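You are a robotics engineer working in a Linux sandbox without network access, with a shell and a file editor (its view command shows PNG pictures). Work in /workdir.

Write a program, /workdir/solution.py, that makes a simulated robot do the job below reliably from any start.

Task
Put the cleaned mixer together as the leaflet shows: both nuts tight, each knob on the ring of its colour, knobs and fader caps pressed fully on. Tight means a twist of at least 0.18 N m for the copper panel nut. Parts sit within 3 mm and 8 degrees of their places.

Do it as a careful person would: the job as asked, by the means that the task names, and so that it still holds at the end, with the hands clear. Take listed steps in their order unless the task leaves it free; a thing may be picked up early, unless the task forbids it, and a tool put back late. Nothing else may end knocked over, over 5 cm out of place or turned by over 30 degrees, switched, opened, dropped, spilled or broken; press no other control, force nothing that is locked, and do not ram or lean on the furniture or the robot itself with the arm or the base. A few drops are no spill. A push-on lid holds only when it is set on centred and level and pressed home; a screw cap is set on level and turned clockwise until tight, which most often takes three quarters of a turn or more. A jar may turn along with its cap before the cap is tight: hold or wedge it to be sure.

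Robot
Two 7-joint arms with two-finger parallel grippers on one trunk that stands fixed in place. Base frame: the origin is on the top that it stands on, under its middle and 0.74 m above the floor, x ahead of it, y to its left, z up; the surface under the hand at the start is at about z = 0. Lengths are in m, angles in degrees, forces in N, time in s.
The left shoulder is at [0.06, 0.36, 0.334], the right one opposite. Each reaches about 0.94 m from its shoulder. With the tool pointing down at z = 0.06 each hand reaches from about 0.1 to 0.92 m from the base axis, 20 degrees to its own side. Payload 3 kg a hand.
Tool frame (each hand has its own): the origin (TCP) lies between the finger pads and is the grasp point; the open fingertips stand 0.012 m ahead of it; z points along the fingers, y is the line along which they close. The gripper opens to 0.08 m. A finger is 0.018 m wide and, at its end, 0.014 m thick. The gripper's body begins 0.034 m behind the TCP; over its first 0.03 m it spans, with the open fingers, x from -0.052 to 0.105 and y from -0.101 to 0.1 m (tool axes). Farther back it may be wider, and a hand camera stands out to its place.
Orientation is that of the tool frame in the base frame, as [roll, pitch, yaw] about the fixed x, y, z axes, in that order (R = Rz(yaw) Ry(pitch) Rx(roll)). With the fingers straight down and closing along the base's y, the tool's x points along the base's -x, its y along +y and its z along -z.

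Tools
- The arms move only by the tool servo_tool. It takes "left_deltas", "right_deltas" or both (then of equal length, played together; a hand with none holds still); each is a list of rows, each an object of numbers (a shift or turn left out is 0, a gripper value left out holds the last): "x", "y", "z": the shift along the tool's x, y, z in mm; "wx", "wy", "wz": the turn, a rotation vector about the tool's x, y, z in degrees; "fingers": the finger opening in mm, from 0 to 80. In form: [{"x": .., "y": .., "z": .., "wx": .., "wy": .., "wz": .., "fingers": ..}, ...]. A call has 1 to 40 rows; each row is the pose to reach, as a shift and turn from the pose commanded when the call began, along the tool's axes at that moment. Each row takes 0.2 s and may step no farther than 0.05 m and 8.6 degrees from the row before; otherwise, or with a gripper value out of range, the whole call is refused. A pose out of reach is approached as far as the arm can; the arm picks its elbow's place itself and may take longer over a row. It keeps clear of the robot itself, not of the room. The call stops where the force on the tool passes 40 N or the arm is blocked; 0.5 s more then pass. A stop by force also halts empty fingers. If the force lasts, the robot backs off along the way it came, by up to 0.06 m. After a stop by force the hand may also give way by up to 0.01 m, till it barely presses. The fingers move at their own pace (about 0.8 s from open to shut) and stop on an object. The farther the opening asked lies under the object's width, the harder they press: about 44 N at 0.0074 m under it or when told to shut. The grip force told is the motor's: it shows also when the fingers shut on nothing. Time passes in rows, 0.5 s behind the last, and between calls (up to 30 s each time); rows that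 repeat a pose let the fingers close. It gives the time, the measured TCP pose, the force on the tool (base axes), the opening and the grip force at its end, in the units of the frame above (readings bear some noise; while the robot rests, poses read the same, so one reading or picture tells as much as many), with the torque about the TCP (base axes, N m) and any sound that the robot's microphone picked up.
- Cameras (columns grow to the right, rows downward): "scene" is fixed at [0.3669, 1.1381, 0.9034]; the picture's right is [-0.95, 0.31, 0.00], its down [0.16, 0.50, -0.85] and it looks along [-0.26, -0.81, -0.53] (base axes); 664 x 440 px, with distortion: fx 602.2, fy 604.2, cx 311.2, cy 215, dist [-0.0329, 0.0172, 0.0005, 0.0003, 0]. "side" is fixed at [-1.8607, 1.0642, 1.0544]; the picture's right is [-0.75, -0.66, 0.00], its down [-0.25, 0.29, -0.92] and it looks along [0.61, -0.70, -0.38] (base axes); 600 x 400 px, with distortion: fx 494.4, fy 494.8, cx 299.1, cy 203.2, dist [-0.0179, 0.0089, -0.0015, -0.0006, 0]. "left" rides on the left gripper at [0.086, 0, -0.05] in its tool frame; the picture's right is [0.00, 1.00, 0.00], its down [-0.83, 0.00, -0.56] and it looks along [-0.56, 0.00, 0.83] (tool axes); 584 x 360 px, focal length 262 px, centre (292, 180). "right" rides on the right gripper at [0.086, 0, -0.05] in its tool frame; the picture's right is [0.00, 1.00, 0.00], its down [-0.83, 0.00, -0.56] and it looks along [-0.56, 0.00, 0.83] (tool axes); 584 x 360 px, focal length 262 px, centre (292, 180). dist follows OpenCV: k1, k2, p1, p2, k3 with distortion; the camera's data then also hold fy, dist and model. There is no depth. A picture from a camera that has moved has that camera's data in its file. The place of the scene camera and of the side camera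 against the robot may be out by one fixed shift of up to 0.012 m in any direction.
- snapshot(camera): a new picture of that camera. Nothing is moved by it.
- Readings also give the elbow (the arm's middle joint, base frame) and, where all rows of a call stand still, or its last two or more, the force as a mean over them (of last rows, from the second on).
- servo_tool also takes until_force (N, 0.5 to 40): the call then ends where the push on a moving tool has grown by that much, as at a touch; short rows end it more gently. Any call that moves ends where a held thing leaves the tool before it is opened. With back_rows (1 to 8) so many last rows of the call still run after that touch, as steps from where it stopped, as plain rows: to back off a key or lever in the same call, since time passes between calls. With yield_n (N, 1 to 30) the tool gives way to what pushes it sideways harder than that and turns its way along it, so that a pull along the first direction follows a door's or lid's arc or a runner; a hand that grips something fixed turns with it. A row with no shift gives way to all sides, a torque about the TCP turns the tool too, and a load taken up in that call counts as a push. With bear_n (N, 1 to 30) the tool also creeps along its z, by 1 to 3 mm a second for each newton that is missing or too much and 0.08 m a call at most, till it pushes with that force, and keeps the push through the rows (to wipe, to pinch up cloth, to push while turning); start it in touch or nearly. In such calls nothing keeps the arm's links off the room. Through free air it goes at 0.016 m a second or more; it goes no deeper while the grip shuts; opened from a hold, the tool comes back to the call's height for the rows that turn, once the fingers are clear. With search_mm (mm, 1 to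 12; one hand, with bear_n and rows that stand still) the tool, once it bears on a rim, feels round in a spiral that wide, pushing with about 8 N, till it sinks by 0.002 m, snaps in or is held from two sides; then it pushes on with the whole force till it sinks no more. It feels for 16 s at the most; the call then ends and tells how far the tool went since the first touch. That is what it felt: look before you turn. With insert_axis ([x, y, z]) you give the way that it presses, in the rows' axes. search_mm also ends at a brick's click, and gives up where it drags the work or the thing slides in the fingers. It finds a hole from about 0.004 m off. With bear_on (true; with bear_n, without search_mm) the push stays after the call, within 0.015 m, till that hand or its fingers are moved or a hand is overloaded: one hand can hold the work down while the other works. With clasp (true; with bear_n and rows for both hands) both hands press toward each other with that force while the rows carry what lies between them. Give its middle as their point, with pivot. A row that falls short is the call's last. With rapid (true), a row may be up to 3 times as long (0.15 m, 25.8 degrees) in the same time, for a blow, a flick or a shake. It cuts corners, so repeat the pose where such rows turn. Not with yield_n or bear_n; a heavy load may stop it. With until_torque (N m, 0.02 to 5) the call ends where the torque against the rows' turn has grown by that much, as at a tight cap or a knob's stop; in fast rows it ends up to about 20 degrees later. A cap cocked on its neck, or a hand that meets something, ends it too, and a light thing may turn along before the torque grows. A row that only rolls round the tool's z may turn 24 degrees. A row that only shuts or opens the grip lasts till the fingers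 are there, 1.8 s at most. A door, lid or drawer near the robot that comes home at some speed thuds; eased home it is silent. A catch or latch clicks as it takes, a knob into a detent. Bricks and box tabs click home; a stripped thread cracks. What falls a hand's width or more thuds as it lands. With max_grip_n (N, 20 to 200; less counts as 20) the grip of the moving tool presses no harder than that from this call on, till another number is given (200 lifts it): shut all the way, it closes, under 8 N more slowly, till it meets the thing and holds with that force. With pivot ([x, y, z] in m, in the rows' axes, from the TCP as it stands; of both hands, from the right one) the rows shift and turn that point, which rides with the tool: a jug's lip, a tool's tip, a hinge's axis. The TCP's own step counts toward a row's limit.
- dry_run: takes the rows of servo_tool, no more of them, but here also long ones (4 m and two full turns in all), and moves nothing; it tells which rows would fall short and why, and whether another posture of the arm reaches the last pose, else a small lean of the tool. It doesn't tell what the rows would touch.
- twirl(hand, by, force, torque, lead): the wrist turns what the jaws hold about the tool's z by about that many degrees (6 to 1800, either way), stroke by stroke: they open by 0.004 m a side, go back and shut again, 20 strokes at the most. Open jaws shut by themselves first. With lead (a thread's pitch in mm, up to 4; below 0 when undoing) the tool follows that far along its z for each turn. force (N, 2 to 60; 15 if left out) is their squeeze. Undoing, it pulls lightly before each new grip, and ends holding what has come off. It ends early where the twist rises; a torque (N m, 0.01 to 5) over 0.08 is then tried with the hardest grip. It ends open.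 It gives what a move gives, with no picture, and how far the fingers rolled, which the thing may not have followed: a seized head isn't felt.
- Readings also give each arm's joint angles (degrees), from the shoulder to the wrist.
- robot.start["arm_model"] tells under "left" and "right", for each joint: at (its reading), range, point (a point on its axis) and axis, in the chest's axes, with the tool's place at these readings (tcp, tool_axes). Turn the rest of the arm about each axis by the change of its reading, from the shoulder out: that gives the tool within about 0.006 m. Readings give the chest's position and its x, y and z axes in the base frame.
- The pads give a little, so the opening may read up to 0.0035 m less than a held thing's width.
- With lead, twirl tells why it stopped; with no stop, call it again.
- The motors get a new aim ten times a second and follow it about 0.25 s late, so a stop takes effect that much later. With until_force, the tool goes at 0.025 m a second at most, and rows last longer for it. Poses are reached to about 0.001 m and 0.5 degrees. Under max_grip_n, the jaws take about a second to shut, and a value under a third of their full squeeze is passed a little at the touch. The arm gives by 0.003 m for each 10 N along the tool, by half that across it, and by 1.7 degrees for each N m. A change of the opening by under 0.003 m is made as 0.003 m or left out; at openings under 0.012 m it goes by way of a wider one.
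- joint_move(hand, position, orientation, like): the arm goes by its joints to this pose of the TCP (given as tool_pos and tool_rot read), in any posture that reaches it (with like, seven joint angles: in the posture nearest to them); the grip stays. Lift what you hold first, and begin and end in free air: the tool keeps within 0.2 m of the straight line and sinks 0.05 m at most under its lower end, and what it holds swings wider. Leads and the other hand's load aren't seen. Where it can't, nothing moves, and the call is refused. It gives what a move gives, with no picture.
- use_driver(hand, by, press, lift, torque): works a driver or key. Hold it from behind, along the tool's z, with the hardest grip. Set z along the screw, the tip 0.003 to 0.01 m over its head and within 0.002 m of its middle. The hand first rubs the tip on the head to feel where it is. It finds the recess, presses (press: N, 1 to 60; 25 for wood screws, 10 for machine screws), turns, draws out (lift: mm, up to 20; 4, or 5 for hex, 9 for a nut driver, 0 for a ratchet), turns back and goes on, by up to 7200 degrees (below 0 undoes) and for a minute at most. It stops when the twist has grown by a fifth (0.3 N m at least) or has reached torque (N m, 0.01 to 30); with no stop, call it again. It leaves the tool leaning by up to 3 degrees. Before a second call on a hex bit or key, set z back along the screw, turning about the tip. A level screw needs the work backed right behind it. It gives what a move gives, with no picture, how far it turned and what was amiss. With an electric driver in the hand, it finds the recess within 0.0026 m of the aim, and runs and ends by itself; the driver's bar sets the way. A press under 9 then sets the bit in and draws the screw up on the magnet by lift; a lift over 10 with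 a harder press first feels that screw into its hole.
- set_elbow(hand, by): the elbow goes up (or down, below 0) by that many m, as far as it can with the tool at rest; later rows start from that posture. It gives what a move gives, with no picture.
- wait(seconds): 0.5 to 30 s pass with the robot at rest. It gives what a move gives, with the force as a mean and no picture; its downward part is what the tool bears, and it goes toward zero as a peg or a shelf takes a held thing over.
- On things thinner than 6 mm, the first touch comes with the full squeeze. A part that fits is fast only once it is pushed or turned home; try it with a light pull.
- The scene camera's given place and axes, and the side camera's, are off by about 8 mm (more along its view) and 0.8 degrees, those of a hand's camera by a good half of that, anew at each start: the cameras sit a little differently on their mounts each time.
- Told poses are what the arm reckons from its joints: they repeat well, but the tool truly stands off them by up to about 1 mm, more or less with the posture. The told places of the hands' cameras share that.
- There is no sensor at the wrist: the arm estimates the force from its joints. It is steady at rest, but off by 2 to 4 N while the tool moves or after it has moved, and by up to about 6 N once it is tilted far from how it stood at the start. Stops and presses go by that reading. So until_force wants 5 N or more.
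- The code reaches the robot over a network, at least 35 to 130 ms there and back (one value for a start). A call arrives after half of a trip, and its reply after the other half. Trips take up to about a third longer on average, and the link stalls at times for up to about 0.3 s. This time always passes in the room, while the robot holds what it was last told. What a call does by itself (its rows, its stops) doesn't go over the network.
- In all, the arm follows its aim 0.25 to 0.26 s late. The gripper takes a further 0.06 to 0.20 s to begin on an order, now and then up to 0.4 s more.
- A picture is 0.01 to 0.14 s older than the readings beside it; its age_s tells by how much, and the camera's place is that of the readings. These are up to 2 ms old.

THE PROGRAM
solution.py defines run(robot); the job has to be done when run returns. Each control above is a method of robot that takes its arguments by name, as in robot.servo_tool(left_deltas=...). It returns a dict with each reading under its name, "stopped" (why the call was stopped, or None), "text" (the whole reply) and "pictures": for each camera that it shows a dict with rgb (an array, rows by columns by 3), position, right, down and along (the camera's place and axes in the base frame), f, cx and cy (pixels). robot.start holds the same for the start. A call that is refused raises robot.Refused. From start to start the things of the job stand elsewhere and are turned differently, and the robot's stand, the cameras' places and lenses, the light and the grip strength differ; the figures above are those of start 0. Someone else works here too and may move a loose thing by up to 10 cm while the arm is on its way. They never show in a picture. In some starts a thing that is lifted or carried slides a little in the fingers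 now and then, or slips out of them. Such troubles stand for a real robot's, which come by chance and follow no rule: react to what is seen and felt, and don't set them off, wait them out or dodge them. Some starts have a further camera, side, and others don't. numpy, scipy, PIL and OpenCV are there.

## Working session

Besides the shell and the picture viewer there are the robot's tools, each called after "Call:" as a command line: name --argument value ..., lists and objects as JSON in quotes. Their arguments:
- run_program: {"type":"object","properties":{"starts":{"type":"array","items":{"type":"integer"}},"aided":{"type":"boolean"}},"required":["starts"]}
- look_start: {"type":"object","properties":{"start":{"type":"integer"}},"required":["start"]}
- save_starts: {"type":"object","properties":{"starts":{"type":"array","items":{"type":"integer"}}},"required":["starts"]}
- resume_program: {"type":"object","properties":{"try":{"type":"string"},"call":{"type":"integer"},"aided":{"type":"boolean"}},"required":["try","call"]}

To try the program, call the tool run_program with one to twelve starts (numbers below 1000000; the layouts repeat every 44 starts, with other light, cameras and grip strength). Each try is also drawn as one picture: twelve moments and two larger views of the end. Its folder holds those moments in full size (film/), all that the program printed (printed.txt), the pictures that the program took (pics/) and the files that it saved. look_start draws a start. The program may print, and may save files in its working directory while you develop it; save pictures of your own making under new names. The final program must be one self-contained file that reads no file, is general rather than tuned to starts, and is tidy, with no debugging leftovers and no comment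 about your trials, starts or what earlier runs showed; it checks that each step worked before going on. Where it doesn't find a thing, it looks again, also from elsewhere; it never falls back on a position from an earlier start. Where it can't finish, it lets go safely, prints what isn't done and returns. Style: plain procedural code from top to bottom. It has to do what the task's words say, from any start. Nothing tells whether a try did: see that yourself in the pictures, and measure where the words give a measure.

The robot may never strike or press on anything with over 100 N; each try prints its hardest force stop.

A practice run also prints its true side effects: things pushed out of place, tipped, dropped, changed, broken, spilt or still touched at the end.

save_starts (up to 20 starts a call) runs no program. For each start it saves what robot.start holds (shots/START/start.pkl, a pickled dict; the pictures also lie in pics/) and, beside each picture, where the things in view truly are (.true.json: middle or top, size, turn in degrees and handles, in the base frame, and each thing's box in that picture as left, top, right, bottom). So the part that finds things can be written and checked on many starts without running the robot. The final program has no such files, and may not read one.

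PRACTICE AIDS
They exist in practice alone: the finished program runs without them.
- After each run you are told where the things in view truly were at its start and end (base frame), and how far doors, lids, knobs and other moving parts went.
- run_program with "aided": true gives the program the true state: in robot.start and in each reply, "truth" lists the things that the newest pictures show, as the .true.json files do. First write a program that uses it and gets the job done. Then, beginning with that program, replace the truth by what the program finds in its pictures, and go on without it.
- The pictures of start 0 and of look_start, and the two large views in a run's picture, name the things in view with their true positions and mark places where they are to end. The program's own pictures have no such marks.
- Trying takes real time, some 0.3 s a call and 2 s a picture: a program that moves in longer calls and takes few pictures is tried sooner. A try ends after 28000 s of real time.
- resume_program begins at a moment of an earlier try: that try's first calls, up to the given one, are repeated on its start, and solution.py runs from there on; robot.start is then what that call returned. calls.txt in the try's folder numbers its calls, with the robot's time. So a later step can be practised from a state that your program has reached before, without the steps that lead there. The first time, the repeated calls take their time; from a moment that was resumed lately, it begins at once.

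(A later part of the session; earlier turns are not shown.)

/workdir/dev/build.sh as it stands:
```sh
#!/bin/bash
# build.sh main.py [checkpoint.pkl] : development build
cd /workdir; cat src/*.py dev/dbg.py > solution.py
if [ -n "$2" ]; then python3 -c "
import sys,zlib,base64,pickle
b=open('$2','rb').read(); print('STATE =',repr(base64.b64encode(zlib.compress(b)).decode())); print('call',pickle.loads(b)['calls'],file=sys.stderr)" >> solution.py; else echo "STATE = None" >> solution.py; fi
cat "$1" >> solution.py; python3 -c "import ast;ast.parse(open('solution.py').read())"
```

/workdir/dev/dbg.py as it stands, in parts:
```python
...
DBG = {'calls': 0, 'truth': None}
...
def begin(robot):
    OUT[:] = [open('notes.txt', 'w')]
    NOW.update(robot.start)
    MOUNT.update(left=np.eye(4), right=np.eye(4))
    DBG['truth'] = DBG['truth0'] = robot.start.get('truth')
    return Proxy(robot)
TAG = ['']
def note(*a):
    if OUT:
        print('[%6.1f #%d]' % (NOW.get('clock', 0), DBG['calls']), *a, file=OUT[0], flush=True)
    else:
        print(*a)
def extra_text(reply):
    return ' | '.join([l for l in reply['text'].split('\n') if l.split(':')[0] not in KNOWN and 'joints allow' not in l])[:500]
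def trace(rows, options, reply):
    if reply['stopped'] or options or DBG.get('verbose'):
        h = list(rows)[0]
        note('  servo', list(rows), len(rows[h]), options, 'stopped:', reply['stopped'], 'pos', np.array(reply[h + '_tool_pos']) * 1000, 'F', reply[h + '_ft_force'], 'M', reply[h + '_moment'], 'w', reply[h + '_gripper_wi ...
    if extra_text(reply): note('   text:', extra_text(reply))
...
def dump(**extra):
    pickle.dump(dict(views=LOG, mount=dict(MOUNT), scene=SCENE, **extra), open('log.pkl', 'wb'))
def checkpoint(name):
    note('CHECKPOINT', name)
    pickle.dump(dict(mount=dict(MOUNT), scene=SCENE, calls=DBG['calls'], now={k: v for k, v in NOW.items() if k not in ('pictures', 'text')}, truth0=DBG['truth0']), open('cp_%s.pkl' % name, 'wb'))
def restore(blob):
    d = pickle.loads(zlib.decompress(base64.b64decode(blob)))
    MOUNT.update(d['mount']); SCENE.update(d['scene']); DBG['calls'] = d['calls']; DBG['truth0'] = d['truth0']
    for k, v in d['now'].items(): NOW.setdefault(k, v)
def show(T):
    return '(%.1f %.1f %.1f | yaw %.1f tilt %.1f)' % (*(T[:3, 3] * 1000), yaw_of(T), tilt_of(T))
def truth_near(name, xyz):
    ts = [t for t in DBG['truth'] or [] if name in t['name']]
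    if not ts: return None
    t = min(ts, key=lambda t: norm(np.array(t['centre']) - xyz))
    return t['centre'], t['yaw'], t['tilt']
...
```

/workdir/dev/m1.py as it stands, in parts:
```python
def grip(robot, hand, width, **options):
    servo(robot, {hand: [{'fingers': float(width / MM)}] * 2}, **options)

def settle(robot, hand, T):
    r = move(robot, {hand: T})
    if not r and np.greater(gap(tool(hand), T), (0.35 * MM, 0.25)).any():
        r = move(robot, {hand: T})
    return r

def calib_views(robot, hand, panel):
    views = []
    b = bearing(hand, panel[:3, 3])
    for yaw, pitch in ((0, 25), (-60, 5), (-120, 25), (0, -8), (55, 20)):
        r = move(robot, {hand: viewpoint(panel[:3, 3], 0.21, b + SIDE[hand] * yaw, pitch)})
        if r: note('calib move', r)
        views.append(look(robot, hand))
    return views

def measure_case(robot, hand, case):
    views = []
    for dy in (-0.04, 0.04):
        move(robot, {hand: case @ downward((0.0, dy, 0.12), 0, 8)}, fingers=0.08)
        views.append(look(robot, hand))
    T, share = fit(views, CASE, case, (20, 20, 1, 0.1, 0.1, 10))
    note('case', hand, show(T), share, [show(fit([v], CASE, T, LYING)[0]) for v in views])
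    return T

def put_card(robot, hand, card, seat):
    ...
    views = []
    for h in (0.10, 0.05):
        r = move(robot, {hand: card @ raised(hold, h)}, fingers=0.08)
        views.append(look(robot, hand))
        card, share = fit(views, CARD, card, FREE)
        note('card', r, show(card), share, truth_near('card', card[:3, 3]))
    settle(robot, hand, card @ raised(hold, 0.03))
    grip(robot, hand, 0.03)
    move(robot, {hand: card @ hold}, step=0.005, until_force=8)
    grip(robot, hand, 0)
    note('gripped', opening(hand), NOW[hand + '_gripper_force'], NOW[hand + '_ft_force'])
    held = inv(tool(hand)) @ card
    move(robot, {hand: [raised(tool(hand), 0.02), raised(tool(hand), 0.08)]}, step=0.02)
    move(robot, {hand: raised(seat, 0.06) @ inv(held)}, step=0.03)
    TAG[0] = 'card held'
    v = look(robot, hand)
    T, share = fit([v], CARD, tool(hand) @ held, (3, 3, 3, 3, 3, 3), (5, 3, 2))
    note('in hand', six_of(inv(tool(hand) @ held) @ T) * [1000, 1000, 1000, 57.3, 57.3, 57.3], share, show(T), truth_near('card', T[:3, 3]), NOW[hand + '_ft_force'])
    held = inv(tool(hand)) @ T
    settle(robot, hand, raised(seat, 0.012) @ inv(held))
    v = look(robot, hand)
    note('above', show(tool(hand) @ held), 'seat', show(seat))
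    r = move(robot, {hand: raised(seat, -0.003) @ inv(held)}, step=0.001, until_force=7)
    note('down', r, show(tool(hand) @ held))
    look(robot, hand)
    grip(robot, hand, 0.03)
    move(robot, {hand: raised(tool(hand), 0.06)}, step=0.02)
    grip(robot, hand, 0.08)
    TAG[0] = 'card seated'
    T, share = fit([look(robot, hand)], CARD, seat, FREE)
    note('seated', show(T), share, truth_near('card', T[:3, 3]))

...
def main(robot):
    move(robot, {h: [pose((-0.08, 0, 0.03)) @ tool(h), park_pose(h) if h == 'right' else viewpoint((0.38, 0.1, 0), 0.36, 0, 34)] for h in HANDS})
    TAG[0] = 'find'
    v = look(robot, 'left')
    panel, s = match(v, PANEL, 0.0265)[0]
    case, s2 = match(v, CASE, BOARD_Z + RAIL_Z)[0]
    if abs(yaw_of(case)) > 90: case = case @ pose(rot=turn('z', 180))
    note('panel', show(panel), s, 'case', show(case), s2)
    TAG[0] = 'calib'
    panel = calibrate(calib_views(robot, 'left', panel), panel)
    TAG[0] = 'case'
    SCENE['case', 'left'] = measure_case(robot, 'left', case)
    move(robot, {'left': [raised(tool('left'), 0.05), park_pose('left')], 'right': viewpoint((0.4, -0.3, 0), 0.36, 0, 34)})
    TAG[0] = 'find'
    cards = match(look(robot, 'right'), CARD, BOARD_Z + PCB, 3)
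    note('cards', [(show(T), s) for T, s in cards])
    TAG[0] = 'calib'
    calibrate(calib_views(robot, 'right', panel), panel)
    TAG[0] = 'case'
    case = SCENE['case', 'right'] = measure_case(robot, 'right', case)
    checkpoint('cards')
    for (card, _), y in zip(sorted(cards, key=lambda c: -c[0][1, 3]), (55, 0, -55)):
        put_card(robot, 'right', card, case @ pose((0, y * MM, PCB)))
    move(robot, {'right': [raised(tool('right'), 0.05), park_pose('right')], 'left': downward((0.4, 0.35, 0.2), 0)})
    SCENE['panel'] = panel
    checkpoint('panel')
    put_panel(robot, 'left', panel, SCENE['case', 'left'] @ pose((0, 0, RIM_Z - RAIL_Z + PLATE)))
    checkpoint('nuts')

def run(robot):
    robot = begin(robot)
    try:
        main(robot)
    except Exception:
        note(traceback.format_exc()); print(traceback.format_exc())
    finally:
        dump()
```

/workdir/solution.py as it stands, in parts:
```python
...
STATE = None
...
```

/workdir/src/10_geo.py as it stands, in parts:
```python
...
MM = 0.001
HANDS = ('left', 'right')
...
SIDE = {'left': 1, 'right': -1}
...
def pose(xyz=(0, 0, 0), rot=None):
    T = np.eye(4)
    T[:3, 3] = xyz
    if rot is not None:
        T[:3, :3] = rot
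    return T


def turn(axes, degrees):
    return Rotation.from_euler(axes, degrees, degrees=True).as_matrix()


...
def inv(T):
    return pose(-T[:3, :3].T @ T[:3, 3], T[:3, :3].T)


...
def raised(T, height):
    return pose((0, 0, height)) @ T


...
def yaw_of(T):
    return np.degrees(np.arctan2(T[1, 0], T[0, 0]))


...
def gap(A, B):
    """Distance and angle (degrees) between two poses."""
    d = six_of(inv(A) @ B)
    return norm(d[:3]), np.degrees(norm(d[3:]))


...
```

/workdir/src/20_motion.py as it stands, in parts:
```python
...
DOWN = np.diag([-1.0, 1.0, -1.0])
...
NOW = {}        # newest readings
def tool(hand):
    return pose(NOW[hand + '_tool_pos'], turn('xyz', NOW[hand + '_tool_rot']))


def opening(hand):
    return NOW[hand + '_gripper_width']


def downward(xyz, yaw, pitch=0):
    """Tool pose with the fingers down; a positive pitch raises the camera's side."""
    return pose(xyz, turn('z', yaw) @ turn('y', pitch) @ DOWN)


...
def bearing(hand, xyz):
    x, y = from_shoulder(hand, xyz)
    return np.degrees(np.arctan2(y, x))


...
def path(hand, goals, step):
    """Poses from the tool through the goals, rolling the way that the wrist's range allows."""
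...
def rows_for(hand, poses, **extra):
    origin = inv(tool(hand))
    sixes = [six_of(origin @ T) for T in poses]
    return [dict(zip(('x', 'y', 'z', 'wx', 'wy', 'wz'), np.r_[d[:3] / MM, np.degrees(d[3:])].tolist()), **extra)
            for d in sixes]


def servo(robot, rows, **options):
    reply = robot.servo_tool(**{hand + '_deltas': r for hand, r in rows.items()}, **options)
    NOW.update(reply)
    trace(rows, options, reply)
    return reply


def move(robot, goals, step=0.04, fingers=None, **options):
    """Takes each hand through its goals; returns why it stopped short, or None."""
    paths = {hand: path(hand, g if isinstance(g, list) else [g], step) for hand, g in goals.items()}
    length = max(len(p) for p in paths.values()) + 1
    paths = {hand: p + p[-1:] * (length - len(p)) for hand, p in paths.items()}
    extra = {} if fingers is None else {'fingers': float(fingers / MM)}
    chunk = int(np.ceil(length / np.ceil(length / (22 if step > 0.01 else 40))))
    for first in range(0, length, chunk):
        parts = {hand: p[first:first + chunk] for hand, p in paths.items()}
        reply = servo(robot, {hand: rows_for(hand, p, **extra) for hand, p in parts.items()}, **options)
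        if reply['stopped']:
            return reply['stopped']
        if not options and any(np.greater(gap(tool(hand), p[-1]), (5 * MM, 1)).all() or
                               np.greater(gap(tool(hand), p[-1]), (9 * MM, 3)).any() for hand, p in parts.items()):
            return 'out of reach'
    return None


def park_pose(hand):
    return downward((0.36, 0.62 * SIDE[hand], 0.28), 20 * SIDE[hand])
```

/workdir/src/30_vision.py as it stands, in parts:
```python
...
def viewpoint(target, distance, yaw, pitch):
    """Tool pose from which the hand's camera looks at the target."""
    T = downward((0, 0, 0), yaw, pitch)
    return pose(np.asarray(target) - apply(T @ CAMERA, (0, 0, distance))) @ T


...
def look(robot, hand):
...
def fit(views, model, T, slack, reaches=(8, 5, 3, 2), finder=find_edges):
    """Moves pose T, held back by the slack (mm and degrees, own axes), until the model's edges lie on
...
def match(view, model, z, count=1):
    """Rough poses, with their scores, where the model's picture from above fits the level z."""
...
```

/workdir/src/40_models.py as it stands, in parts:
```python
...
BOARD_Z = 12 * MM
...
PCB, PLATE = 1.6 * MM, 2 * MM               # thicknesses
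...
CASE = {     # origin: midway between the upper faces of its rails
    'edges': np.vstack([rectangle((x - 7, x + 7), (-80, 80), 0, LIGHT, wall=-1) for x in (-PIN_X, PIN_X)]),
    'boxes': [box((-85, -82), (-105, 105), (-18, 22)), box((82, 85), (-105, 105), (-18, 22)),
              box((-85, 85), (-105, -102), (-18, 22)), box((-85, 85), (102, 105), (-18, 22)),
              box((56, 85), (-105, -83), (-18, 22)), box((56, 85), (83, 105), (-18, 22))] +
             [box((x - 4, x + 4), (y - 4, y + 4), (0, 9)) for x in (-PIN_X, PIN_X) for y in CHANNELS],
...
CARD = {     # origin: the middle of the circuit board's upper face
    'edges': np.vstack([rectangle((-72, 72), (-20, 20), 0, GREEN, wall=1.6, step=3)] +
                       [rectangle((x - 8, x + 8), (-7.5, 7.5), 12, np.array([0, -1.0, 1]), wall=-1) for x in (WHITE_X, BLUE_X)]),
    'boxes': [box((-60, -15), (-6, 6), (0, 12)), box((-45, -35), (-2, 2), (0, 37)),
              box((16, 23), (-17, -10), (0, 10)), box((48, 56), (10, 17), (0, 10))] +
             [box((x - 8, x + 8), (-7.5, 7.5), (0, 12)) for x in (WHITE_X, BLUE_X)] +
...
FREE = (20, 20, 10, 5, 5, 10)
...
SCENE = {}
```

```bash
cd /workdir; python3 - <<'E'
p='src/20_motion.py'; s=open(p).read()
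s=s.replace('''        if not options and any(np.greater(gap(tool(hand), p[-1]), (5 * MM, 1)).all() or
                               np.greater(gap(tool(hand), p[-1]), (9 * MM, 3)).any() for hand, p in parts.items()):
''','''        if 'out of reach' in reply['text'] and any(np.greater(gap(tool(hand), p[-1]), (2 * MM, 1.5)).any()
                                                   for hand, p in parts.items()):
''')
open(p,'w').write(s)
p='dev/dbg.py'; s=open(p).read()
s=s.replace("""and 'joints allow' not in l])[:500]""","""and 'joints allow' not in l and 'stops so far' not in l and 'mean force' not in l and l != reply['stopped']])[:500]""")
s=s.replace("""'stopped:', reply['stopped'], 'pos'""","""'stopped:', short(reply['stopped']), 'pos'""")
s+='''def short(s):
    return s and s.split('; the commanded')[0].replace('the force on the tool changed by as much as was asked', 'touch').replace('stopped in ', '')
'''
open(p,'w').write(s)
p='dev/m1.py'; s=open(p).read()
s=s.replace('''    T, share = fit(views, CASE, case, (20, 20, 1, 0.1, 0.1, 10))
''','''    T, share = max((fit(views, CASE, case @ pose((0, dy, 0)), (20, 20, 1, 0.1, 0.1, 10)) for dy in (-0.01, 0, 0.01)), key=lambda r: r[1])
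''')
a=s.index("    views = []\n    for h in (0.10, 0.05):\n        r = move(robot, {hand: card"); b=s.index("    move(robot, {hand: card @ hold}, step=0.005")
s=s[:a]+'''    for attempt in range(4):
        r = move(robot, {hand: card @ raised(hold, 0.06)}, fingers=0.05)
        v = look(robot, hand)
        T, share = fit([v], CARD, card, FREE)
        note('card', r, show(T), share, truth_near('card', card[:3, 3]))
        if share > 0.85:
            card = T; break
        move(robot, {hand: viewpoint(card[:3, 3], 0.25, yaw_of(card), 25)})
        v = look(robot, hand)
        card = min([T for T, sh in [fit([v], CARD, T, FREE) for T, s in match(v, CARD, BOARD_Z + PCB, 3)] if sh > 0.85], key=lambda T: gap(T, card)[0])
    move(robot, {hand: card @ raised(hold, 0.05)}, fingers=0.03)
'''+s[b:]
s=s.replace("    cards = match(look(robot, 'right'), CARD, BOARD_Z + PCB, 3)\n","    v = look(robot, 'right')\n    cards = [fit([v], CARD, T, FREE) for T, s in match(v, CARD, BOARD_Z + PCB, 3)]\n")
s=s.replace("""    grip(robot, hand, 0.08)
    TAG[0] = 'card seated'""","""    TAG[0] = 'card seated'""")
s=s.replace("((0, 25), (-60, 5), (-120, 25), (0, -8), (55, 20))","((0, 15), (-60, 5), (-120, 25), (55, 10))")
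s=s.replace("""    settle(robot, hand, raised(seat, 0.012) @ inv(held))
    v = look(robot, hand)""","""    settle(robot, hand, raised(seat, 0.012) @ inv(held))""")
s=s.replace("""    note('down', r, show(tool(hand) @ held))
    look(robot, hand)""","""    note('down', show(tool(hand) @ held))""")
s=s.replace("""    move(robot, {hand: raised(tool(hand), 0.06)}, step=0.02)
    TAG[0] = 'card seated'""","""    move(robot, {hand: raised(tool(hand), 0.06)}, step=0.02)
    TAG[0] = 'card seated'""")
s=s.replace("""def run(robot):
    robot = begin(robot)
    try:
        main(robot)""","""def probe(robot):
    move(robot, {h: [pose((-0.08, 0, 0.03)) @ tool(h), park_pose(h)] for h in HANDS})
    for name, p in (('A', (0.182, -0.33, 0.014)), ('B', (0.17, -0.25, 0.014)), ('C', (0.22, -0.36, 0.014))):
        for hand in ('right', 'left'):
            move(robot, {hand: downward((0.42, 0.2 * SIDE[hand] if hand == 'right' else -0.05, 0.2), 0)})
            for pitch in (-20, 0, 20, 40):
                row = ''
                for yaw in range(-180, 180, 30):
                    T = downward(p, bearing('right', p) + yaw, pitch)
                    r = robot.dry_run(**{hand + '_deltas': rows_for(hand, path(hand, [T @ pose((0, 0, -0.1)), T], 0.08))})
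                    t = r['text']
                    row += '  OK' if 'every row' in t else ' alt' if 'another posture of the arm reaches' in t else '   .'
                note(name, hand.ljust(5), '%3d' % pitch, row)
            move(robot, {hand: park_pose(hand)})
    TAG[0] = 'shape'
    move(robot, {'left': pose((0.42, 0.16, 0.30), turn('x', -50) @ downward((0, 0, 0), 90, 0)[:3, :3])})
    for yaw in (0, 90, 180):
        move(robot, {'right': downward((0.42, -0.13, 0.25), yaw)}, fingers=0.03)
        move(robot, {'left': viewpoint((0.42, -0.13, 0.29), 0.33, -90, -50)})
        look(robot, 'left')
    move(robot, {'right': park_pose('right'), 'left': downward((0.5, 0.35, 0.25), 0)})
    move(robot, {'left': downward((0.66, 0.42, 0.12), 90)}, fingers=0.03)
    for pitch, roll in ((0, 0), (45, 0), (55, 0), (65, 0), (-20, 0), (-30, 0), (-40, 0), (0, 25), (0, 40)):
        R = turn('z', 90) @ turn('y', pitch) @ turn('x', roll) @ DOWN
        move(robot, {'left': [raised(tool('left'), 0.03), pose((0.66, 0.42, 0.09), R)]})
        move(robot, {'left': pose((0.66, 0.42, 0.0), R)}, step=0.003, until_force=7)
        note('contact', pitch, roll, show(tool('left')))
    move(robot, {'left': raised(tool('left'), 0.1)})
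    DBG['verbose'] = True
    grip(robot, 'left', 0); robot.wait(seconds=1); grip(robot, 'left', 0.02); grip(robot, 'left', 0, max_grip_n=200); robot.wait(seconds=1)
    note(NOW['left_gripper_force'])

def run(robot):
    robot = begin(robot)
    try:
        probe(robot) if abs(NOW['right_tool_pos'][0] - 0.5901) < 0.001 else main(robot)""")
open(p,'w').write(s)
E
dev/build.sh dev/m1.py
```

```text
(no output)
```

Call:
run_program --starts '[0,3,16]' --aided true

```text
start 0: the program ran to its end; ended at 24 s after 60 calls; force stops 0; side effects: none; picture: runs/008_start0/film.png
truly, at the start (base frame, m): channel card middle [0.371, -0.255, 0.031], turned 10.0 degrees; channel card middle [0.478, -0.341, 0.031], turned -8.0 degrees; channel card middle [0.316, -0.436, 0.031], turned -68.0 degrees; mixer panel middle [0.41, 0.21, 0.04], turned -90.0 degrees; copper panel nut middle [0.247, 0.242, 0.019], turned 68.0 degrees; copper panel nut middle [0.25, -0.089, 0.019], turned 50.0 degrees; blue knob middle [0.171, -0.195, 0.009], turned -130.0 degrees; white knob middle [0.199, -0.088, 0.009], turned 128.0 degrees; fader cap middle [0.292, -0.28, 0.02], turned 32.0 degrees; blue knob middle [0.236, -0.219, 0.021], turned 120.0 degrees; white knob middle [0.183, -0.265, 0.009], turned -79.0 degrees; fader cap middle [0.239, -0.321, 0.02], turned 111.0 degrees; blue knob middle [0.173, 0.114, 0.009], turned 98.0 degrees; white knob middle [0.182, -0.309, 0.009], turned -127.0 degrees; fader cap middle [0.231, 0.0, 0.02], turned 61.0 degrees; mixer leaflet middle [0.636, -0.026, 0.133], turned -90.0 degrees
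truly, at the end (base frame, m): channel card middle [0.371, -0.255, 0.031], turned 10.0 degrees; channel card middle [0.478, -0.341, 0.031], turned -8.0 degrees; channel card middle [0.316, -0.436, 0.031], turned -68.0 degrees; mixer panel middle [0.41, 0.21, 0.04], turned -90.0 degrees; copper panel nut middle [0.247, 0.242, 0.019], turned 68.0 degrees; copper panel nut middle [0.25, -0.089, 0.019], turned 50.0 degrees; blue knob middle [0.171, -0.195, 0.009], turned -130.0 degrees; white knob middle [0.199, -0.088, 0.009], turned 128.0 degrees; fader cap middle [0.292, -0.28, 0.02], turned 32.0 degrees; blue knob middle [0.236, -0.219, 0.021], turned 120.0 degrees; white knob middle [0.183, -0.265, 0.009], turned -79.0 degrees; fader cap middle [0.239, -0.321, 0.02], turned 111.0 degrees; blue knob middle [0.173, 0.114, 0.009], turned 98.0 degrees; white knob middle [0.182, -0.309, 0.009], turned -127.0 degrees; fader cap middle [0.231, 0.0, 0.02], turned 61.0 degrees; mixer case middle [0.415, -0.05, 0.037], turned -90.0 degrees
Traceback (most recent call last):
  File "solution.py", line 719, in run
    probe(robot) if abs(NOW['right_tool_pos'][0] - 0.5901) < 0.001 else main(robot)
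    ~~~~~^^^^^^^
  File "solution.py", line 693, in probe
    r = robot.dry_run(**{hand + '_deltas': rows_for(hand, path(hand, [T @ pose((0, 0, -0.1)), T], 0.08))})
  File "solution.py", line 492, in g
    r = f(**kw)
Refused: the rows must be a list of 1 to 40 entries

start 3: the program ran to its end; ended at 159 s after 105 calls; force stops 0; side effects: none; picture: runs/008_start3/film.png
truly, at the start (base frame, m): channel card middle [0.42, -0.17, 0.031], turned -90.0 degrees; channel card middle [0.398, -0.258, 0.031], turned 85.0 degrees; channel card middle [0.364, -0.375, 0.031], turned 81.0 degrees; mixer panel middle [0.41, 0.26, 0.04], turned -90.0 degrees; copper panel nut middle [0.242, -0.01, 0.019], turned 162.0 degrees; copper panel nut middle [0.181, 0.219, 0.007], turned 116.0 degrees; blue knob middle [0.276, -0.154, 0.021], turned 179.0 degrees; white knob middle [0.24, 0.063, 0.021], turned -166.0 degrees; fader cap middle [0.212, -0.276, 0.02], turned -29.0 degrees; blue knob middle [0.259, -0.071, 0.021], turned -74.0 degrees; white knob middle [0.221, 0.303, 0.021], turned 118.0 degrees; fader cap middle [0.269, -0.302, 0.02], turned -166.0 degrees; blue knob middle [0.174, -0.109, 0.009], turned -97.0 degrees; white knob middle [0.178, -0.047, 0.009], turned -150.0 degrees; fader cap middle [0.195, -0.174, 0.007], turned 103.0 degrees; mixer leaflet middle [0.635, -0.034, 0.133], turned -89.0 degrees
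truly, at the end (base frame, m): channel card middle [0.415, 0.055, 0.049], turned -90.0 degrees; channel card middle [0.415, 0.001, 0.049], turned -90.0 degrees; channel card middle [0.393, -0.195, 0.031], turned -20.0 degrees; mixer panel middle [0.415, 0.0, 0.068], turned -90.0 degrees; copper panel nut middle [0.242, -0.01, 0.019], turned 162.0 degrees; copper panel nut middle [0.181, 0.219, 0.007], turned 116.0 degrees; blue knob middle [0.276, -0.154, 0.021], turned 179.0 degrees; white knob middle [0.24, 0.063, 0.021], turned -167.0 degrees; fader cap middle [0.212, -0.276, 0.02], turned -29.0 degrees; blue knob middle [0.259, -0.071, 0.021], turned -74.0 degrees; white knob middle [0.221, 0.303, 0.021], turned 118.0 degrees; fader cap middle [0.269, -0.302, 0.02], turned -166.0 degrees; blue knob middle [0.174, -0.109, 0.009], turned -97.0 degrees; white knob middle [0.178, -0.047, 0.009], turned -150.0 degrees; fader cap middle [0.195, -0.174, 0.007], turned 103.0 degrees; mixer case middle [0.415, 0.0, 0.037], turned -90.0 degrees

start 16: the program ran to its end; ended at 193 s after 120 calls; force stops 0; side effects: none; picture: runs/008_start16/film.png
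truly, at the start (base frame, m): channel card middle [0.42, -0.17, 0.031], turned -90.0 degrees; channel card middle [0.42, -0.245, 0.031], turned 90.0 degrees; channel card middle [0.435, -0.339, 0.031], turned 88.0 degrees; mixer panel middle [0.41, 0.26, 0.04], turned -90.0 degrees; copper panel nut middle [0.228, 0.183, 0.019], turned -47.0 degrees; copper panel nut middle [0.219, 0.318, 0.019], turned 140.0 degrees; blue knob middle [0.286, -0.307, 0.021], turned 51.0 degrees; white knob middle [0.237, 0.114, 0.021], turned -149.0 degrees; fader cap middle [0.235, -0.37, 0.02], turned -44.0 degrees; blue knob middle [0.299, -0.196, 0.021], turned -157.0 degrees; white knob middle [0.201, -0.075, 0.009], turned 64.0 degrees; fader cap middle [0.216, -0.248, 0.02], turned -90.0 degrees; blue knob middle [0.166, 0.137, 0.009], turned 65.0 degrees; white knob middle [0.235, -0.045, 0.021], turned 123.0 degrees; fader cap middle [0.188, -0.194, 0.007], turned 26.0 degrees; mixer leaflet middle [0.643, 0.076, 0.133], turned -91.0 degrees
truly, at the end (base frame, m): channel card middle [0.414, 0.055, 0.049], turned -90.0 degrees; channel card middle [0.415, 0.0, 0.049], turned -90.0 degrees; channel card middle [0.416, -0.054, 0.049], turned -90.0 degrees; mixer panel middle [0.415, 0.001, 0.068], turned -90.0 degrees; copper panel nut middle [0.228, 0.183, 0.019], turned -47.0 degrees; copper panel nut middle [0.219, 0.318, 0.019], turned 140.0 degrees; blue knob middle [0.286, -0.307, 0.021], turned 51.0 degrees; white knob middle [0.237, 0.114, 0.021], turned -149.0 degrees; fader cap middle [0.235, -0.37, 0.02], turned -44.0 degrees; blue knob middle [0.299, -0.196, 0.021], turned -157.0 degrees; white knob middle [0.201, -0.075, 0.009], turned 64.0 degrees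; fader cap middle [0.216, -0.248, 0.02], turned -90.0 degrees; blue knob middle [0.166, 0.137, 0.009], turned 65.0 degrees; white knob middle [0.235, -0.045, 0.021], turned 123.0 degrees; fader cap middle [0.188, -0.194, 0.007], turned 26.0 degrees; mixer case middle [0.415, 0.0, 0.037], turned -90.0 degrees
truly, parts that move: door lever turns from 0 (shut) to 40 (open) degrees: -0 at the start, -0 to -0 on the way, -0 at the end
```

```bash
cd /workdir; cut -c1-260 runs/008_start0/notes.txt | head -5; echo; cut -c1-240 runs/008_start3/notes.txt | sed -n 5,60p; echo;  cut -c1-240 runs/008_start16/notes.txt | tail -22
```

```text
[   7.5 #14] A right -20    .   .   .   .   .   .   .   .   .   .   .   .
[   7.5 #26] A right   0    .   .   .   .   .   .   .   .   .   .   .   .
[   7.5 #38] A right  20    .   .   .   .   .   .   .   .   .   .   .   .
[   7.5 #50] A right  40    .   .   .   .   .   .   .   .   .   .   .   .
[  22.7 #60]   REFUSED dry_run the rows must be a list of 1 to 40 entries

[  43.8 #26] calibration right 4 [2.6  2.73 0.67] [-0.04  0.44  0.  ] 0.11036438978811096
[  49.7 #30] case right (414.9 0.3 29.6 | yaw 0.0 tilt 0.1) 0.8048780487804879 ['(414.7 0.3 29.6 | yaw 0.0 tilt 0.2)', '(415.2 0.2 29.5 | yaw 0.1 tilt 0.2)']
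[  49.7 #30] CHECKPOINT cards
[  51.8 #32] card None (420.0 -169.7 14.1 | yaw 0.1 tilt 0.2) 1.0 ([0.42, -0.17, 0.031], -90.0, 0)
[  55.6 #34]   servo ['right'] 11 {'until_force': 8} stopped: None pos [ 423.9 -168.9   29.3] F [-0.9, 2.4, 1.0] M [-0.14, 0.17, 0.27] w 0.03 0.2
[  56.7 #35] gripped 0.0143 27.5 [-2.7, 2.0, 0.5]
[  60.6 #38] in hand [ 0.5   1.06  0.13  0.36 -0.08  0.28] 0.9538461538461539 (416.2 57.1 90.7 | yaw 0.1 tilt 0.4) ([0.416, 0.057, 0.108], -90.0, 0) [0.1, 1.3, -0.8]
[  62.8 #40] above (415.2 55.1 43.3 | yaw 0.0 tilt 0.2) seat (414.9 55.3 31.2 | yaw 0.0 tilt 0.1)
[  66.4 #41]   servo ['right'] 17 {'until_force': 7} stopped: row 15 (right hand): touch pos [418.4  55.4  47.2] F [-2.5, 2.4, 2.5] M [-0.21, -0.04, 0.12] w 0.0143 27.5
[  66.4 #41] down (415.2 55.5 32.2 | yaw 0.0 tilt 0.0)
[  69.3 #44] seated (415.2 55.6 32.2 | yaw 0.0 tilt 0.1) 0.9626865671641791 ([0.415, 0.055, 0.049], -90.0, 0)
[  75.5 #47] card None (398.0 -257.9 13.9 | yaw 174.7 tilt 0.2) 1.0 ([0.398, -0.258, 0.031], 85.0, 0)
[  79.3 #49]   servo ['right'] 11 {'until_force': 8} stopped: None pos [ 395.2 -258.    28.6] F [-2.2, 1.6, 1.0] M [-0.18, -0.04, 0.2] w 0.0303 0.0
[  80.6 #50] gripped 0.0143 27.2 [-2.3, 1.7, 0.9]
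[  88.7 #54] in hand [ 0.26  0.5   0.37  0.28 -0.08 -0.02] 0.9242424242424242 (415.3 0.6 91.2 | yaw 0.1 tilt 0.1) ([0.415, 0.001, 0.108], -90.0, 0) [-1.8, 0.7, 1.4]
[  90.8 #56] above (414.9 -0.6 43.9 | yaw 0.2 tilt 0.3) seat (414.9 0.3 31.2 | yaw 0.0 tilt 0.1)
[  94.6 #57]   servo ['right'] 17 {'until_force': 7} stopped: row 16 (right hand): touch pos [417.7   0.7  46.6] F [-1.1, 1.1, 1.1] M [0.01, 0.05, 0.13] w 0.0143 27.4
[  94.6 #57] down (415.3 0.8 32.1 | yaw 0.1 tilt 0.2)
[  97.3 #60] seated (415.3 0.8 32.3 | yaw 0.1 tilt 0.2) 1.0 ([0.415, 0.001, 0.049], -90.0, 0)
[ 103.4 #63] card None (363.8 -375.1 14.3 | yaw 170.9 tilt 0.2) 1.0 ([0.364, -0.375, 0.031], 81.0, 0)
[ 107.3 #65]   servo ['right'] 12 {'until_force': 8} stopped: None pos [ 360.4 -375.1   28.9] F [-1.0, 0.4, 0.1] M [-0.09, -0.05, 0.23] w 0.0303 0.1
[ 108.7 #66] gripped 0.0143 27.3 [-1.1, 0.8, 0.3]
[ 114.6 #69]   servo ['right'] 12 {} stopped: row 4 (right hand): the held thing left the tool pos [ 399.1 -163.7  106.6] F [-0.2, 1.3, 1.0] M [-0.02, 0.12, 0.11] w 0.0 19.7
[ 114.6 #70] in hand [0. 0. 0. 0. 0. 0.] 0.0 (397.6 -166.9 91.8 | yaw 58.1 tilt 0.5) ([0.393, -0.195, 0.031], -20.0, 0) [-0.2, 1.3, 1.0]
[ 117.0 #71] above (415.1 -54.9 43.1 | yaw 0.1 tilt 0.1) seat (415.0 -54.7 31.2 | yaw 0.0 tilt 0.1)
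[ 120.8 #72]   servo ['right'] 16 {'until_force': 7} stopped: None pos [418.3 -54.4  43.7] F [-2.4, 1.4, 1.0] M [0.03, 0.02, 0.23] w 0.0 19.7
[ 120.8 #72] down (414.9 -54.8 28.9 | yaw 0.1 tilt 0.0)
[ 123.5 #75] seated (415.0 -54.7 31.2 | yaw 0.0 tilt 0.1) 0.0 ([0.415, 0.001, 0.049], -90.0, 0)
[ 127.7 #76] CHECKPOINT panel
[ 128.9 #78] panel None (410.3 260.0 26.2 | yaw 0.2 tilt 0.1) 1.0 ([0.41, 0.26, 0.04], -90.0, 0)
[ 130.1 #80] panel None (410.4 260.0 25.9 | yaw 0.2 tilt 0.1) 1.0 ([0.41, 0.26, 0.04], -90.0, 0)
[ 135.4 #84]   servo ['left'] 7 {'until_force': 8} stopped: None pos [410.  352.7  50.3] F [3.6, 2.4, 0.8] M [-0.18, 0.32, -0.05] w 0.0296 0.0
[ 136.6 #85] gripped 0.0088 27.2 [3.1, 3.2, 1.2]
[ 136.6 #85] CHECKPOINT panelgrip
[ 137.5 #87] in hand [ 0.44  0.96  0.01  0.21 -0.04  0.33] 0.9702970297029703 (410.8 260.9 26.1 | yaw 0.5 tilt 0.2) ([0.41, 0.261, 0.04], -90.0, 0) [2.8, 3.5, 1.5] [-0.17, 0.51, -0.14]
[ 138.9 #89] in hand [-0.29  0.31 -3.21  1.96  0.08  0.02] 0.9636363636363636 (410.9 261.6 31.8 | yaw 0.7 tilt 2.6) ([0.411, 0.261, 0.045], -90.0, 3) [1.4, 0.6, -2.6] [0.13, 0.11, -0.23]
[ 140.8 #91] in hand [ 0.48  0.01 -0.27 -0.   -0.   -0.04] 0.9545454545454546 (411.1 261.9 51.0 | yaw 0.6 tilt 2.7) ([0.411, 0.261, 0.064], -90.0, 3) [3.4, 1.6, -1.2] [0.0, 0.34, -0.31]
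[ 142.8 #93] in hand [-0.46  0.4  -0.01  0.09 -0.03  0.04] 0.9375 (410.7 262.1 81.4 | yaw 0.7 tilt 2.8) ([0.411, 0.261, 0.095], -90.0, 3) [4.3, 2.6, -1.5] [-0.18, 0.41, -0.24]
[ 147.5 #96] in hand [ 0.07  0.26 -0.56  0.31  0.05 -0.03] 0.9741379310344828 (414.5 0.5 84.3 | yaw 0.0 tilt 0.3) ([0.414, 0.0, 0.098], -90.0, 0) [0.8, 2.7, -2.9] [-0.05, 0.18, -0.15]
[ 154.8 #100]   servo ['left'] 24 {'until_force': 7} stopped: row 23 (left hand): touch pos [415.1  93.1  78.6] F [1.9, 2.0, -2.3] M [-0.06, 0.05, -0.13] w 0.0088 27.0
[ 154.8 #100] down stopped in row 23 (left hand): the force on the tool changed by as much as was asked; the commanded pose now lies on the row's line, as far along as the tool got (415.7 0.9 54.4 | yaw 0.4 tilt 0.1) seat (414.8 0.2 53.4 | 
[ 158.9 #105] seated (415.3 -0.0 54.4 | yaw 0.4 tilt 0.4) 0.92 ([0.415, 0.0, 0.068], -90.0, 0)
[ 158.9 #105] CHECKPOINT nuts

[ 137.0 #79]   servo ['right'] 12 {'until_force': 8} stopped: None pos [ 432.  -339.1   29.6] F [-0.6, 0.2, 1.1] M [-0.19, -0.07, 0.05] w 0.03 0.2
[ 138.2 #80] gripped 0.0139 44.8 [-1.5, 0.7, 4.6]
[ 146.1 #84] in hand [ 0.44  0.23  0.06  0.38 -0.29  0.37] 0.7931034482758621 (416.0 -53.9 91.7 | yaw 0.8 tilt 0.5) ([0.415, -0.054, 0.108], -90.0, 0) [-0.9, 0.5, 0.5]
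[ 148.5 #86] above (415.4 -55.4 43.6 | yaw 0.3 tilt 0.2) seat (415.4 -55.3 31.8 | yaw 0.4 tilt 0.0)
[ 152.2 #87]   servo ['right'] 16 {'until_force': 7} stopped: row 16 (right hand): touch pos [419.  -54.4  47.6] F [-0.6, -0.5, 1.7] M [-0.03, -0.17, 0.05] w 0.0139 44.9
[ 152.2 #87] down (416.1 -54.8 32.6 | yaw 0.3 tilt 0.4)
[ 154.8 #90] seated (415.9 -54.8 32.6 | yaw 0.4 tilt 0.3) 0.8582089552238806 ([0.416, -0.054, 0.049], -90.0, 0)
[ 159.2 #91] CHECKPOINT panel
[ 160.4 #93] panel None (410.1 260.5 26.8 | yaw 0.2 tilt 0.1) 1.0 ([0.41, 0.26, 0.04], -90.0, 0)
[ 161.8 #95] panel None (410.1 260.4 26.8 | yaw 0.2 tilt 0.0) 0.9969879518072289 ([0.41, 0.26, 0.04], -90.0, 0)
[ 167.8 #99]   servo ['left'] 8 {'until_force': 8} stopped: None pos [409.9 353.   50.7] F [-1.1, -0.5, 1.7] M [-0.06, 0.03, 0.15] w 0.0302 0.0
[ 169.2 #100] gripped 0.0086 45.5 [-1.9, -0.3, 1.7]
[ 169.2 #100] CHECKPOINT panelgrip
[ 170.2 #102] in hand [ 0.4   0.5  -0.21  0.04  0.07  0.33] 0.98989898989899 (410.5 260.9 26.6 | yaw 0.5 tilt 0.0) ([0.41, 0.261, 0.04], -90.0, 0) [-1.0, -0.4, 2.0] [0.1, -0.08, 0.11]
[ 171.8 #104] in hand [-0.    0.2  -0.21  0.43  0.01 -0.01] 0.99 (410.7 261.3 35.9 | yaw 0.6 tilt 0.8) ([0.41, 0.261, 0.048], -90.0, 1) [-1.1, -0.3, -3.8] [0.36, -0.1, -0.06]
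[ 173.6 #106] in hand [-0.05 -0.65 -0.32  0.06 -0.03  0.01] 0.97 (410.7 261.3 56.1 | yaw 0.6 tilt 0.5) ([0.41, 0.261, 0.069], -90.0, 0) [0.4, 0.0, -2.3] [0.17, 0.23, -0.1]
[ 175.7 #108] in hand [ 0.14  0.56 -0.24  0.05 -0.    0.02] 0.94 (411.1 261.7 86.0 | yaw 0.6 tilt 0.6) ([0.411, 0.261, 0.099], -90.0, 1) [-0.5, 0.9, -2.5] [0.2, -0.03, -0.03]
[ 180.5 #111] in hand [ 0.03 -0.36 -0.05  0.06 -0.   -0.02] 1.0 (414.3 0.0 83.8 | yaw 0.1 tilt 0.1) ([0.414, 0.0, 0.097], -90.0, 0) [-1.0, 0.1, -2.4] [0.26, 0.04, -0.06]
[ 188.2 #115]   servo ['left'] 25 {'until_force': 7} stopped: row 24 (left hand): touch pos [414.9  93.6  78.7] F [0.1, -1.1, -1.3] M [0.25, 0.05, -0.08] w 0.0086 45.1
[ 188.2 #115] down stopped in row 24 (left hand): the force on the tool changed by as much as was asked; the commanded pose now lies on the row's line, as far along as the tool got (415.0 0.9 55.1 | yaw 0.0 tilt 0.2) seat (415.1 0.5 54.2 | 
[ 192.4 #120] seated (415.0 1.7 54.6 | yaw 0.0 tilt 0.4) 0.9066666666666666 ([0.415, 0.001, 0.068], -90.0, 0)
[ 192.4 #120] CHECKPOINT nuts
```

```bash
cd /workdir; python3 - <<'E'
s=open('dev/m1.py').read()
head=s[:s.index('def calib_views')]
probe=s[s.index('def probe'):s.index('def run(robot)')]
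probe=probe.replace("rows_for(hand, path(hand, [T @ pose((0, 0, -0.1)), T], 0.08))","rows_for(hand, [T @ pose((0, 0, -0.12)), T])")
probe=probe.replace("else '   .'","else ' lea' if 'tool turned by' in t else '   .'\n                    if yaw in (-180, 0) and name == 'A' and pitch in (-20, 40): note(extra_text(r))")
open('dev/m2.py','w').write(head+probe+'''
def pick(robot, hand, xyz, yaw, lift, width):
    T = downward((xyz[0], xyz[1], xyz[2]), yaw)
    r = move(robot, {hand: [downward((0.33, xyz[1] * 0.5, 0.16), 0), raised(T, 0.06)]}, fingers=width)
    look(robot, hand)
    move(robot, {hand: T}, step=0.005, until_force=8)
    grip(robot, hand, 0)
    note('picked', r, opening(hand), NOW[hand + '_gripper_force'], show(tool(hand)))
    move(robot, {hand: raised(T, 0.09)}, step=0.03)

def mech(robot):
    P = SCENE['panel']; hand = 'left'
    DBG['verbose'] = False
    TAG[0] = 'nut'
    pick(robot, hand, (0.242, -0.01, 0.012 + 0.015), -60, 0, 0.04)
    G = P @ downward((0.066, 0.091, 0.015), 0)
    move(robot, {hand: raised(G, 0.04)}); look(robot, hand)
    settle(robot, hand, raised(G, 0.012)); look(robot, hand)
    move(robot, {hand: raised(G, -0.002)}, step=0.001, until_force=6)
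    note('rest', show(tool(hand)), 'goal', show(G)); look(robot, hand)
    servo(robot, {hand: [{}] * 3}, bear_n=5, search_mm=3); note(show(tool(hand)))
    checkpoint('nutset')
    robot.twirl(hand=hand, by=90, lead=1, torque=0.25); note(show(tool(hand))); look(robot, hand)
    for k in range(3):
        r = robot.twirl(hand=hand, by=400, lead=1, torque=0.25); note(show(tool(hand)), truth_near('nut', G[:3, 3])); look(robot, hand)
        if 'twist' in extra_text(r) or r['stopped']: break
    move(robot, {hand: raised(tool(hand), 0.06)}, step=0.02); look(robot, hand)
    note(truth_near('nut', G[:3, 3]))
    checkpoint('knobs')
    for xyz, y, off in (((0.276, -0.154), 0, 0), ((0.259, -0.071), 0.055, 0.0015)):
        TAG[0] = 'knob'
        pick(robot, hand, (*xyz, 0.012 + 0.018), -60, 0, 0.035)
        G = P @ downward((0.038 + off, y, 0.018), 0)
        move(robot, {hand: raised(G, 0.04)}); look(robot, hand)
        settle(robot, hand, raised(G, 0.018)); look(robot, hand)
        move(robot, {hand: raised(G, -0.002)}, step=0.001, until_force=6)
        note('rest', show(tool(hand)), 'goal', show(G)); look(robot, hand)
        for n in (8, 15, 22, 30):
            servo(robot, {hand: [{}] * 5}, bear_n=n, **({'search_mm': 3} if off else {})); note(n, show(tool(hand)))
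        look(robot, hand)
        grip(robot, hand, 0.026)
        move(robot, {hand: raised(tool(hand), 0.06)}, step=0.02); look(robot, hand)
        note(truth_near('knob', G[:3, 3]))
    TAG[0] = 'cap'
    pick(robot, hand, (0.269, -0.302, 0.012 + 0.016), -76, 0, 0.04)
    G = P @ downward((-0.04, 0, 0.016), 0)
    move(robot, {hand: raised(G, 0.04)}); look(robot, hand)
    settle(robot, hand, raised(G, 0.018)); look(robot, hand)
    move(robot, {hand: raised(G, -0.002)}, step=0.001, until_force=6)
    note('rest', show(tool(hand)), 'goal', show(G)); look(robot, hand)
    for n in (8, 15, 22, 30):
        servo(robot, {hand: [{}] * 5}, bear_n=n); note(n, show(tool(hand)))
    grip(robot, hand, 0.026)
    move(robot, {hand: raised(tool(hand), 0.06)}, step=0.02); look(robot, hand)
    note(truth_near('cap', G[:3, 3]))

def run(robot):
    robot = begin(robot)
    try:
        if NOW['clock'] > 1:
            restore(STATE); mech(robot)
        else:
            probe(robot)
    except Exception:
        note(traceback.format_exc()); print(traceback.format_exc()[-300:])
    finally:
        dump()
''')
E
dev/build.sh dev/m2.py runs/008_start3/cp_nuts.pkl; tail -2 runs/008_start3/calls.txt
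```

```text
104 158.9 s servo_tool
105 158.9 s snapshotcall 105
```

Call:
resume_program --try "runs/008_start3" --call 105 --aided true

```text
start 3: the program ran to its end; ended at 380 s after 83 calls; force stops 0; side effects: none; picture: runs/009_start3/film.png
truly, at the start (base frame, m): channel card middle [0.42, -0.17, 0.031], turned -90.0 degrees; channel card middle [0.398, -0.258, 0.031], turned 85.0 degrees; channel card middle [0.364, -0.375, 0.031], turned 81.0 degrees; mixer panel middle [0.41, 0.26, 0.04], turned -90.0 degrees; copper panel nut middle [0.242, -0.01, 0.019], turned 162.0 degrees; copper panel nut middle [0.181, 0.219, 0.007], turned 116.0 degrees; blue knob middle [0.276, -0.154, 0.021], turned 179.0 degrees; white knob middle [0.24, 0.063, 0.021], turned -166.0 degrees; fader cap middle [0.212, -0.276, 0.02], turned -29.0 degrees; blue knob middle [0.259, -0.071, 0.021], turned -74.0 degrees; white knob middle [0.221, 0.303, 0.021], turned 118.0 degrees; fader cap middle [0.269, -0.302, 0.02], turned -166.0 degrees; blue knob middle [0.174, -0.109, 0.009], turned -97.0 degrees; white knob middle [0.178, -0.047, 0.009], turned -150.0 degrees; fader cap middle [0.195, -0.174, 0.007], turned 103.0 degrees; mixer leaflet middle [0.635, -0.034, 0.133], turned -89.0 degrees
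truly, at the end (base frame, m): channel card middle [0.414, 0.055, 0.049], turned -89.0 degrees; channel card middle [0.416, -0.001, 0.049], turned -90.0 degrees; channel card middle [0.393, -0.195, 0.031], turned -20.0 degrees; mixer panel middle [0.415, 0.0, 0.068], turned -90.0 degrees; copper panel nut middle [0.48, 0.091, 0.064], turned 15.0 degrees; copper panel nut middle [0.181, 0.219, 0.007], turned 116.0 degrees; blue knob middle [0.454, 0.0, 0.065], turned -120.0 degrees; white knob middle [0.24, 0.063, 0.021], turned -167.0 degrees; blue knob middle [0.452, 0.055, 0.065], turned -16.0 degrees; white knob middle [0.221, 0.303, 0.021], turned 118.0 degrees; fader cap middle [0.376, -0.001, 0.064], turned -89.0 degrees; blue knob middle [0.174, -0.109, 0.009], turned -97.0 degrees; white knob middle [0.178, -0.047, 0.009], turned -150.0 degrees; fader cap middle [0.195, -0.174, 0.007], turned 103.0 degrees; mixer case middle [0.415, 0.0, 0.037], turned -90.0 degrees; brown job board middle [0.365, 0.0, 0.012], turned -90.0 degrees
```

Call:
run_program --starts '[0]' --aided true

```text
start 0: the program ran to its end; ended at 168 s after 340 calls; force stops 12, the hardest at 98 N; side effects: none; picture: runs/010_start0/film.png
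truly, at the start (base frame, m): channel card middle [0.371, -0.255, 0.031], turned 10.0 degrees; channel card middle [0.478, -0.341, 0.031], turned -8.0 degrees; channel card middle [0.316, -0.436, 0.031], turned -68.0 degrees; mixer panel middle [0.41, 0.21, 0.04], turned -90.0 degrees; copper panel nut middle [0.247, 0.242, 0.019], turned 68.0 degrees; copper panel nut middle [0.25, -0.089, 0.019], turned 50.0 degrees; blue knob middle [0.171, -0.195, 0.009], turned -130.0 degrees; white knob middle [0.199, -0.088, 0.009], turned 128.0 degrees; fader cap middle [0.292, -0.28, 0.02], turned 32.0 degrees; blue knob middle [0.236, -0.219, 0.021], turned 120.0 degrees; white knob middle [0.183, -0.265, 0.009], turned -79.0 degrees; fader cap middle [0.239, -0.321, 0.02], turned 111.0 degrees; blue knob middle [0.173, 0.114, 0.009], turned 98.0 degrees; white knob middle [0.182, -0.309, 0.009], turned -127.0 degrees; fader cap middle [0.231, 0.0, 0.02], turned 61.0 degrees; mixer leaflet middle [0.636, -0.026, 0.133], turned -90.0 degrees
truly, at the end (base frame, m): channel card middle [0.371, -0.255, 0.031], turned 10.0 degrees; channel card middle [0.478, -0.341, 0.031], turned -8.0 degrees; channel card middle [0.316, -0.436, 0.031], turned -68.0 degrees; mixer panel middle [0.41, 0.21, 0.04], turned -90.0 degrees; copper panel nut middle [0.247, 0.242, 0.019], turned 68.0 degrees; copper panel nut middle [0.25, -0.089, 0.019], turned 50.0 degrees; blue knob middle [0.171, -0.195, 0.009], turned -130.0 degrees; white knob middle [0.199, -0.088, 0.009], turned 128.0 degrees; fader cap middle [0.292, -0.28, 0.02], turned 32.0 degrees; blue knob middle [0.236, -0.219, 0.021], turned 120.0 degrees; white knob middle [0.183, -0.265, 0.009], turned -79.0 degrees; fader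 cap middle [0.239, -0.321, 0.02], turned 111.0 degrees; blue knob middle [0.173, 0.114, 0.009], turned 98.0 degrees; white knob middle [0.182, -0.309, 0.009], turned -127.0 degrees; fader cap middle [0.231, 0.0, 0.02], turned 61.0 degrees; work shorts middle [0.228, -0.87, 0.003], its own corners (two of the hem, then the upper outer ends) [[-0.01, -0.553, 0.006], [-0.01, -1.187, 0.006], [0.47, -1.068, 0.007], [0.469, -0.675, 0.011]], the middle of its top edge [0.47, -0.87, 0.002], 100% lying open
```

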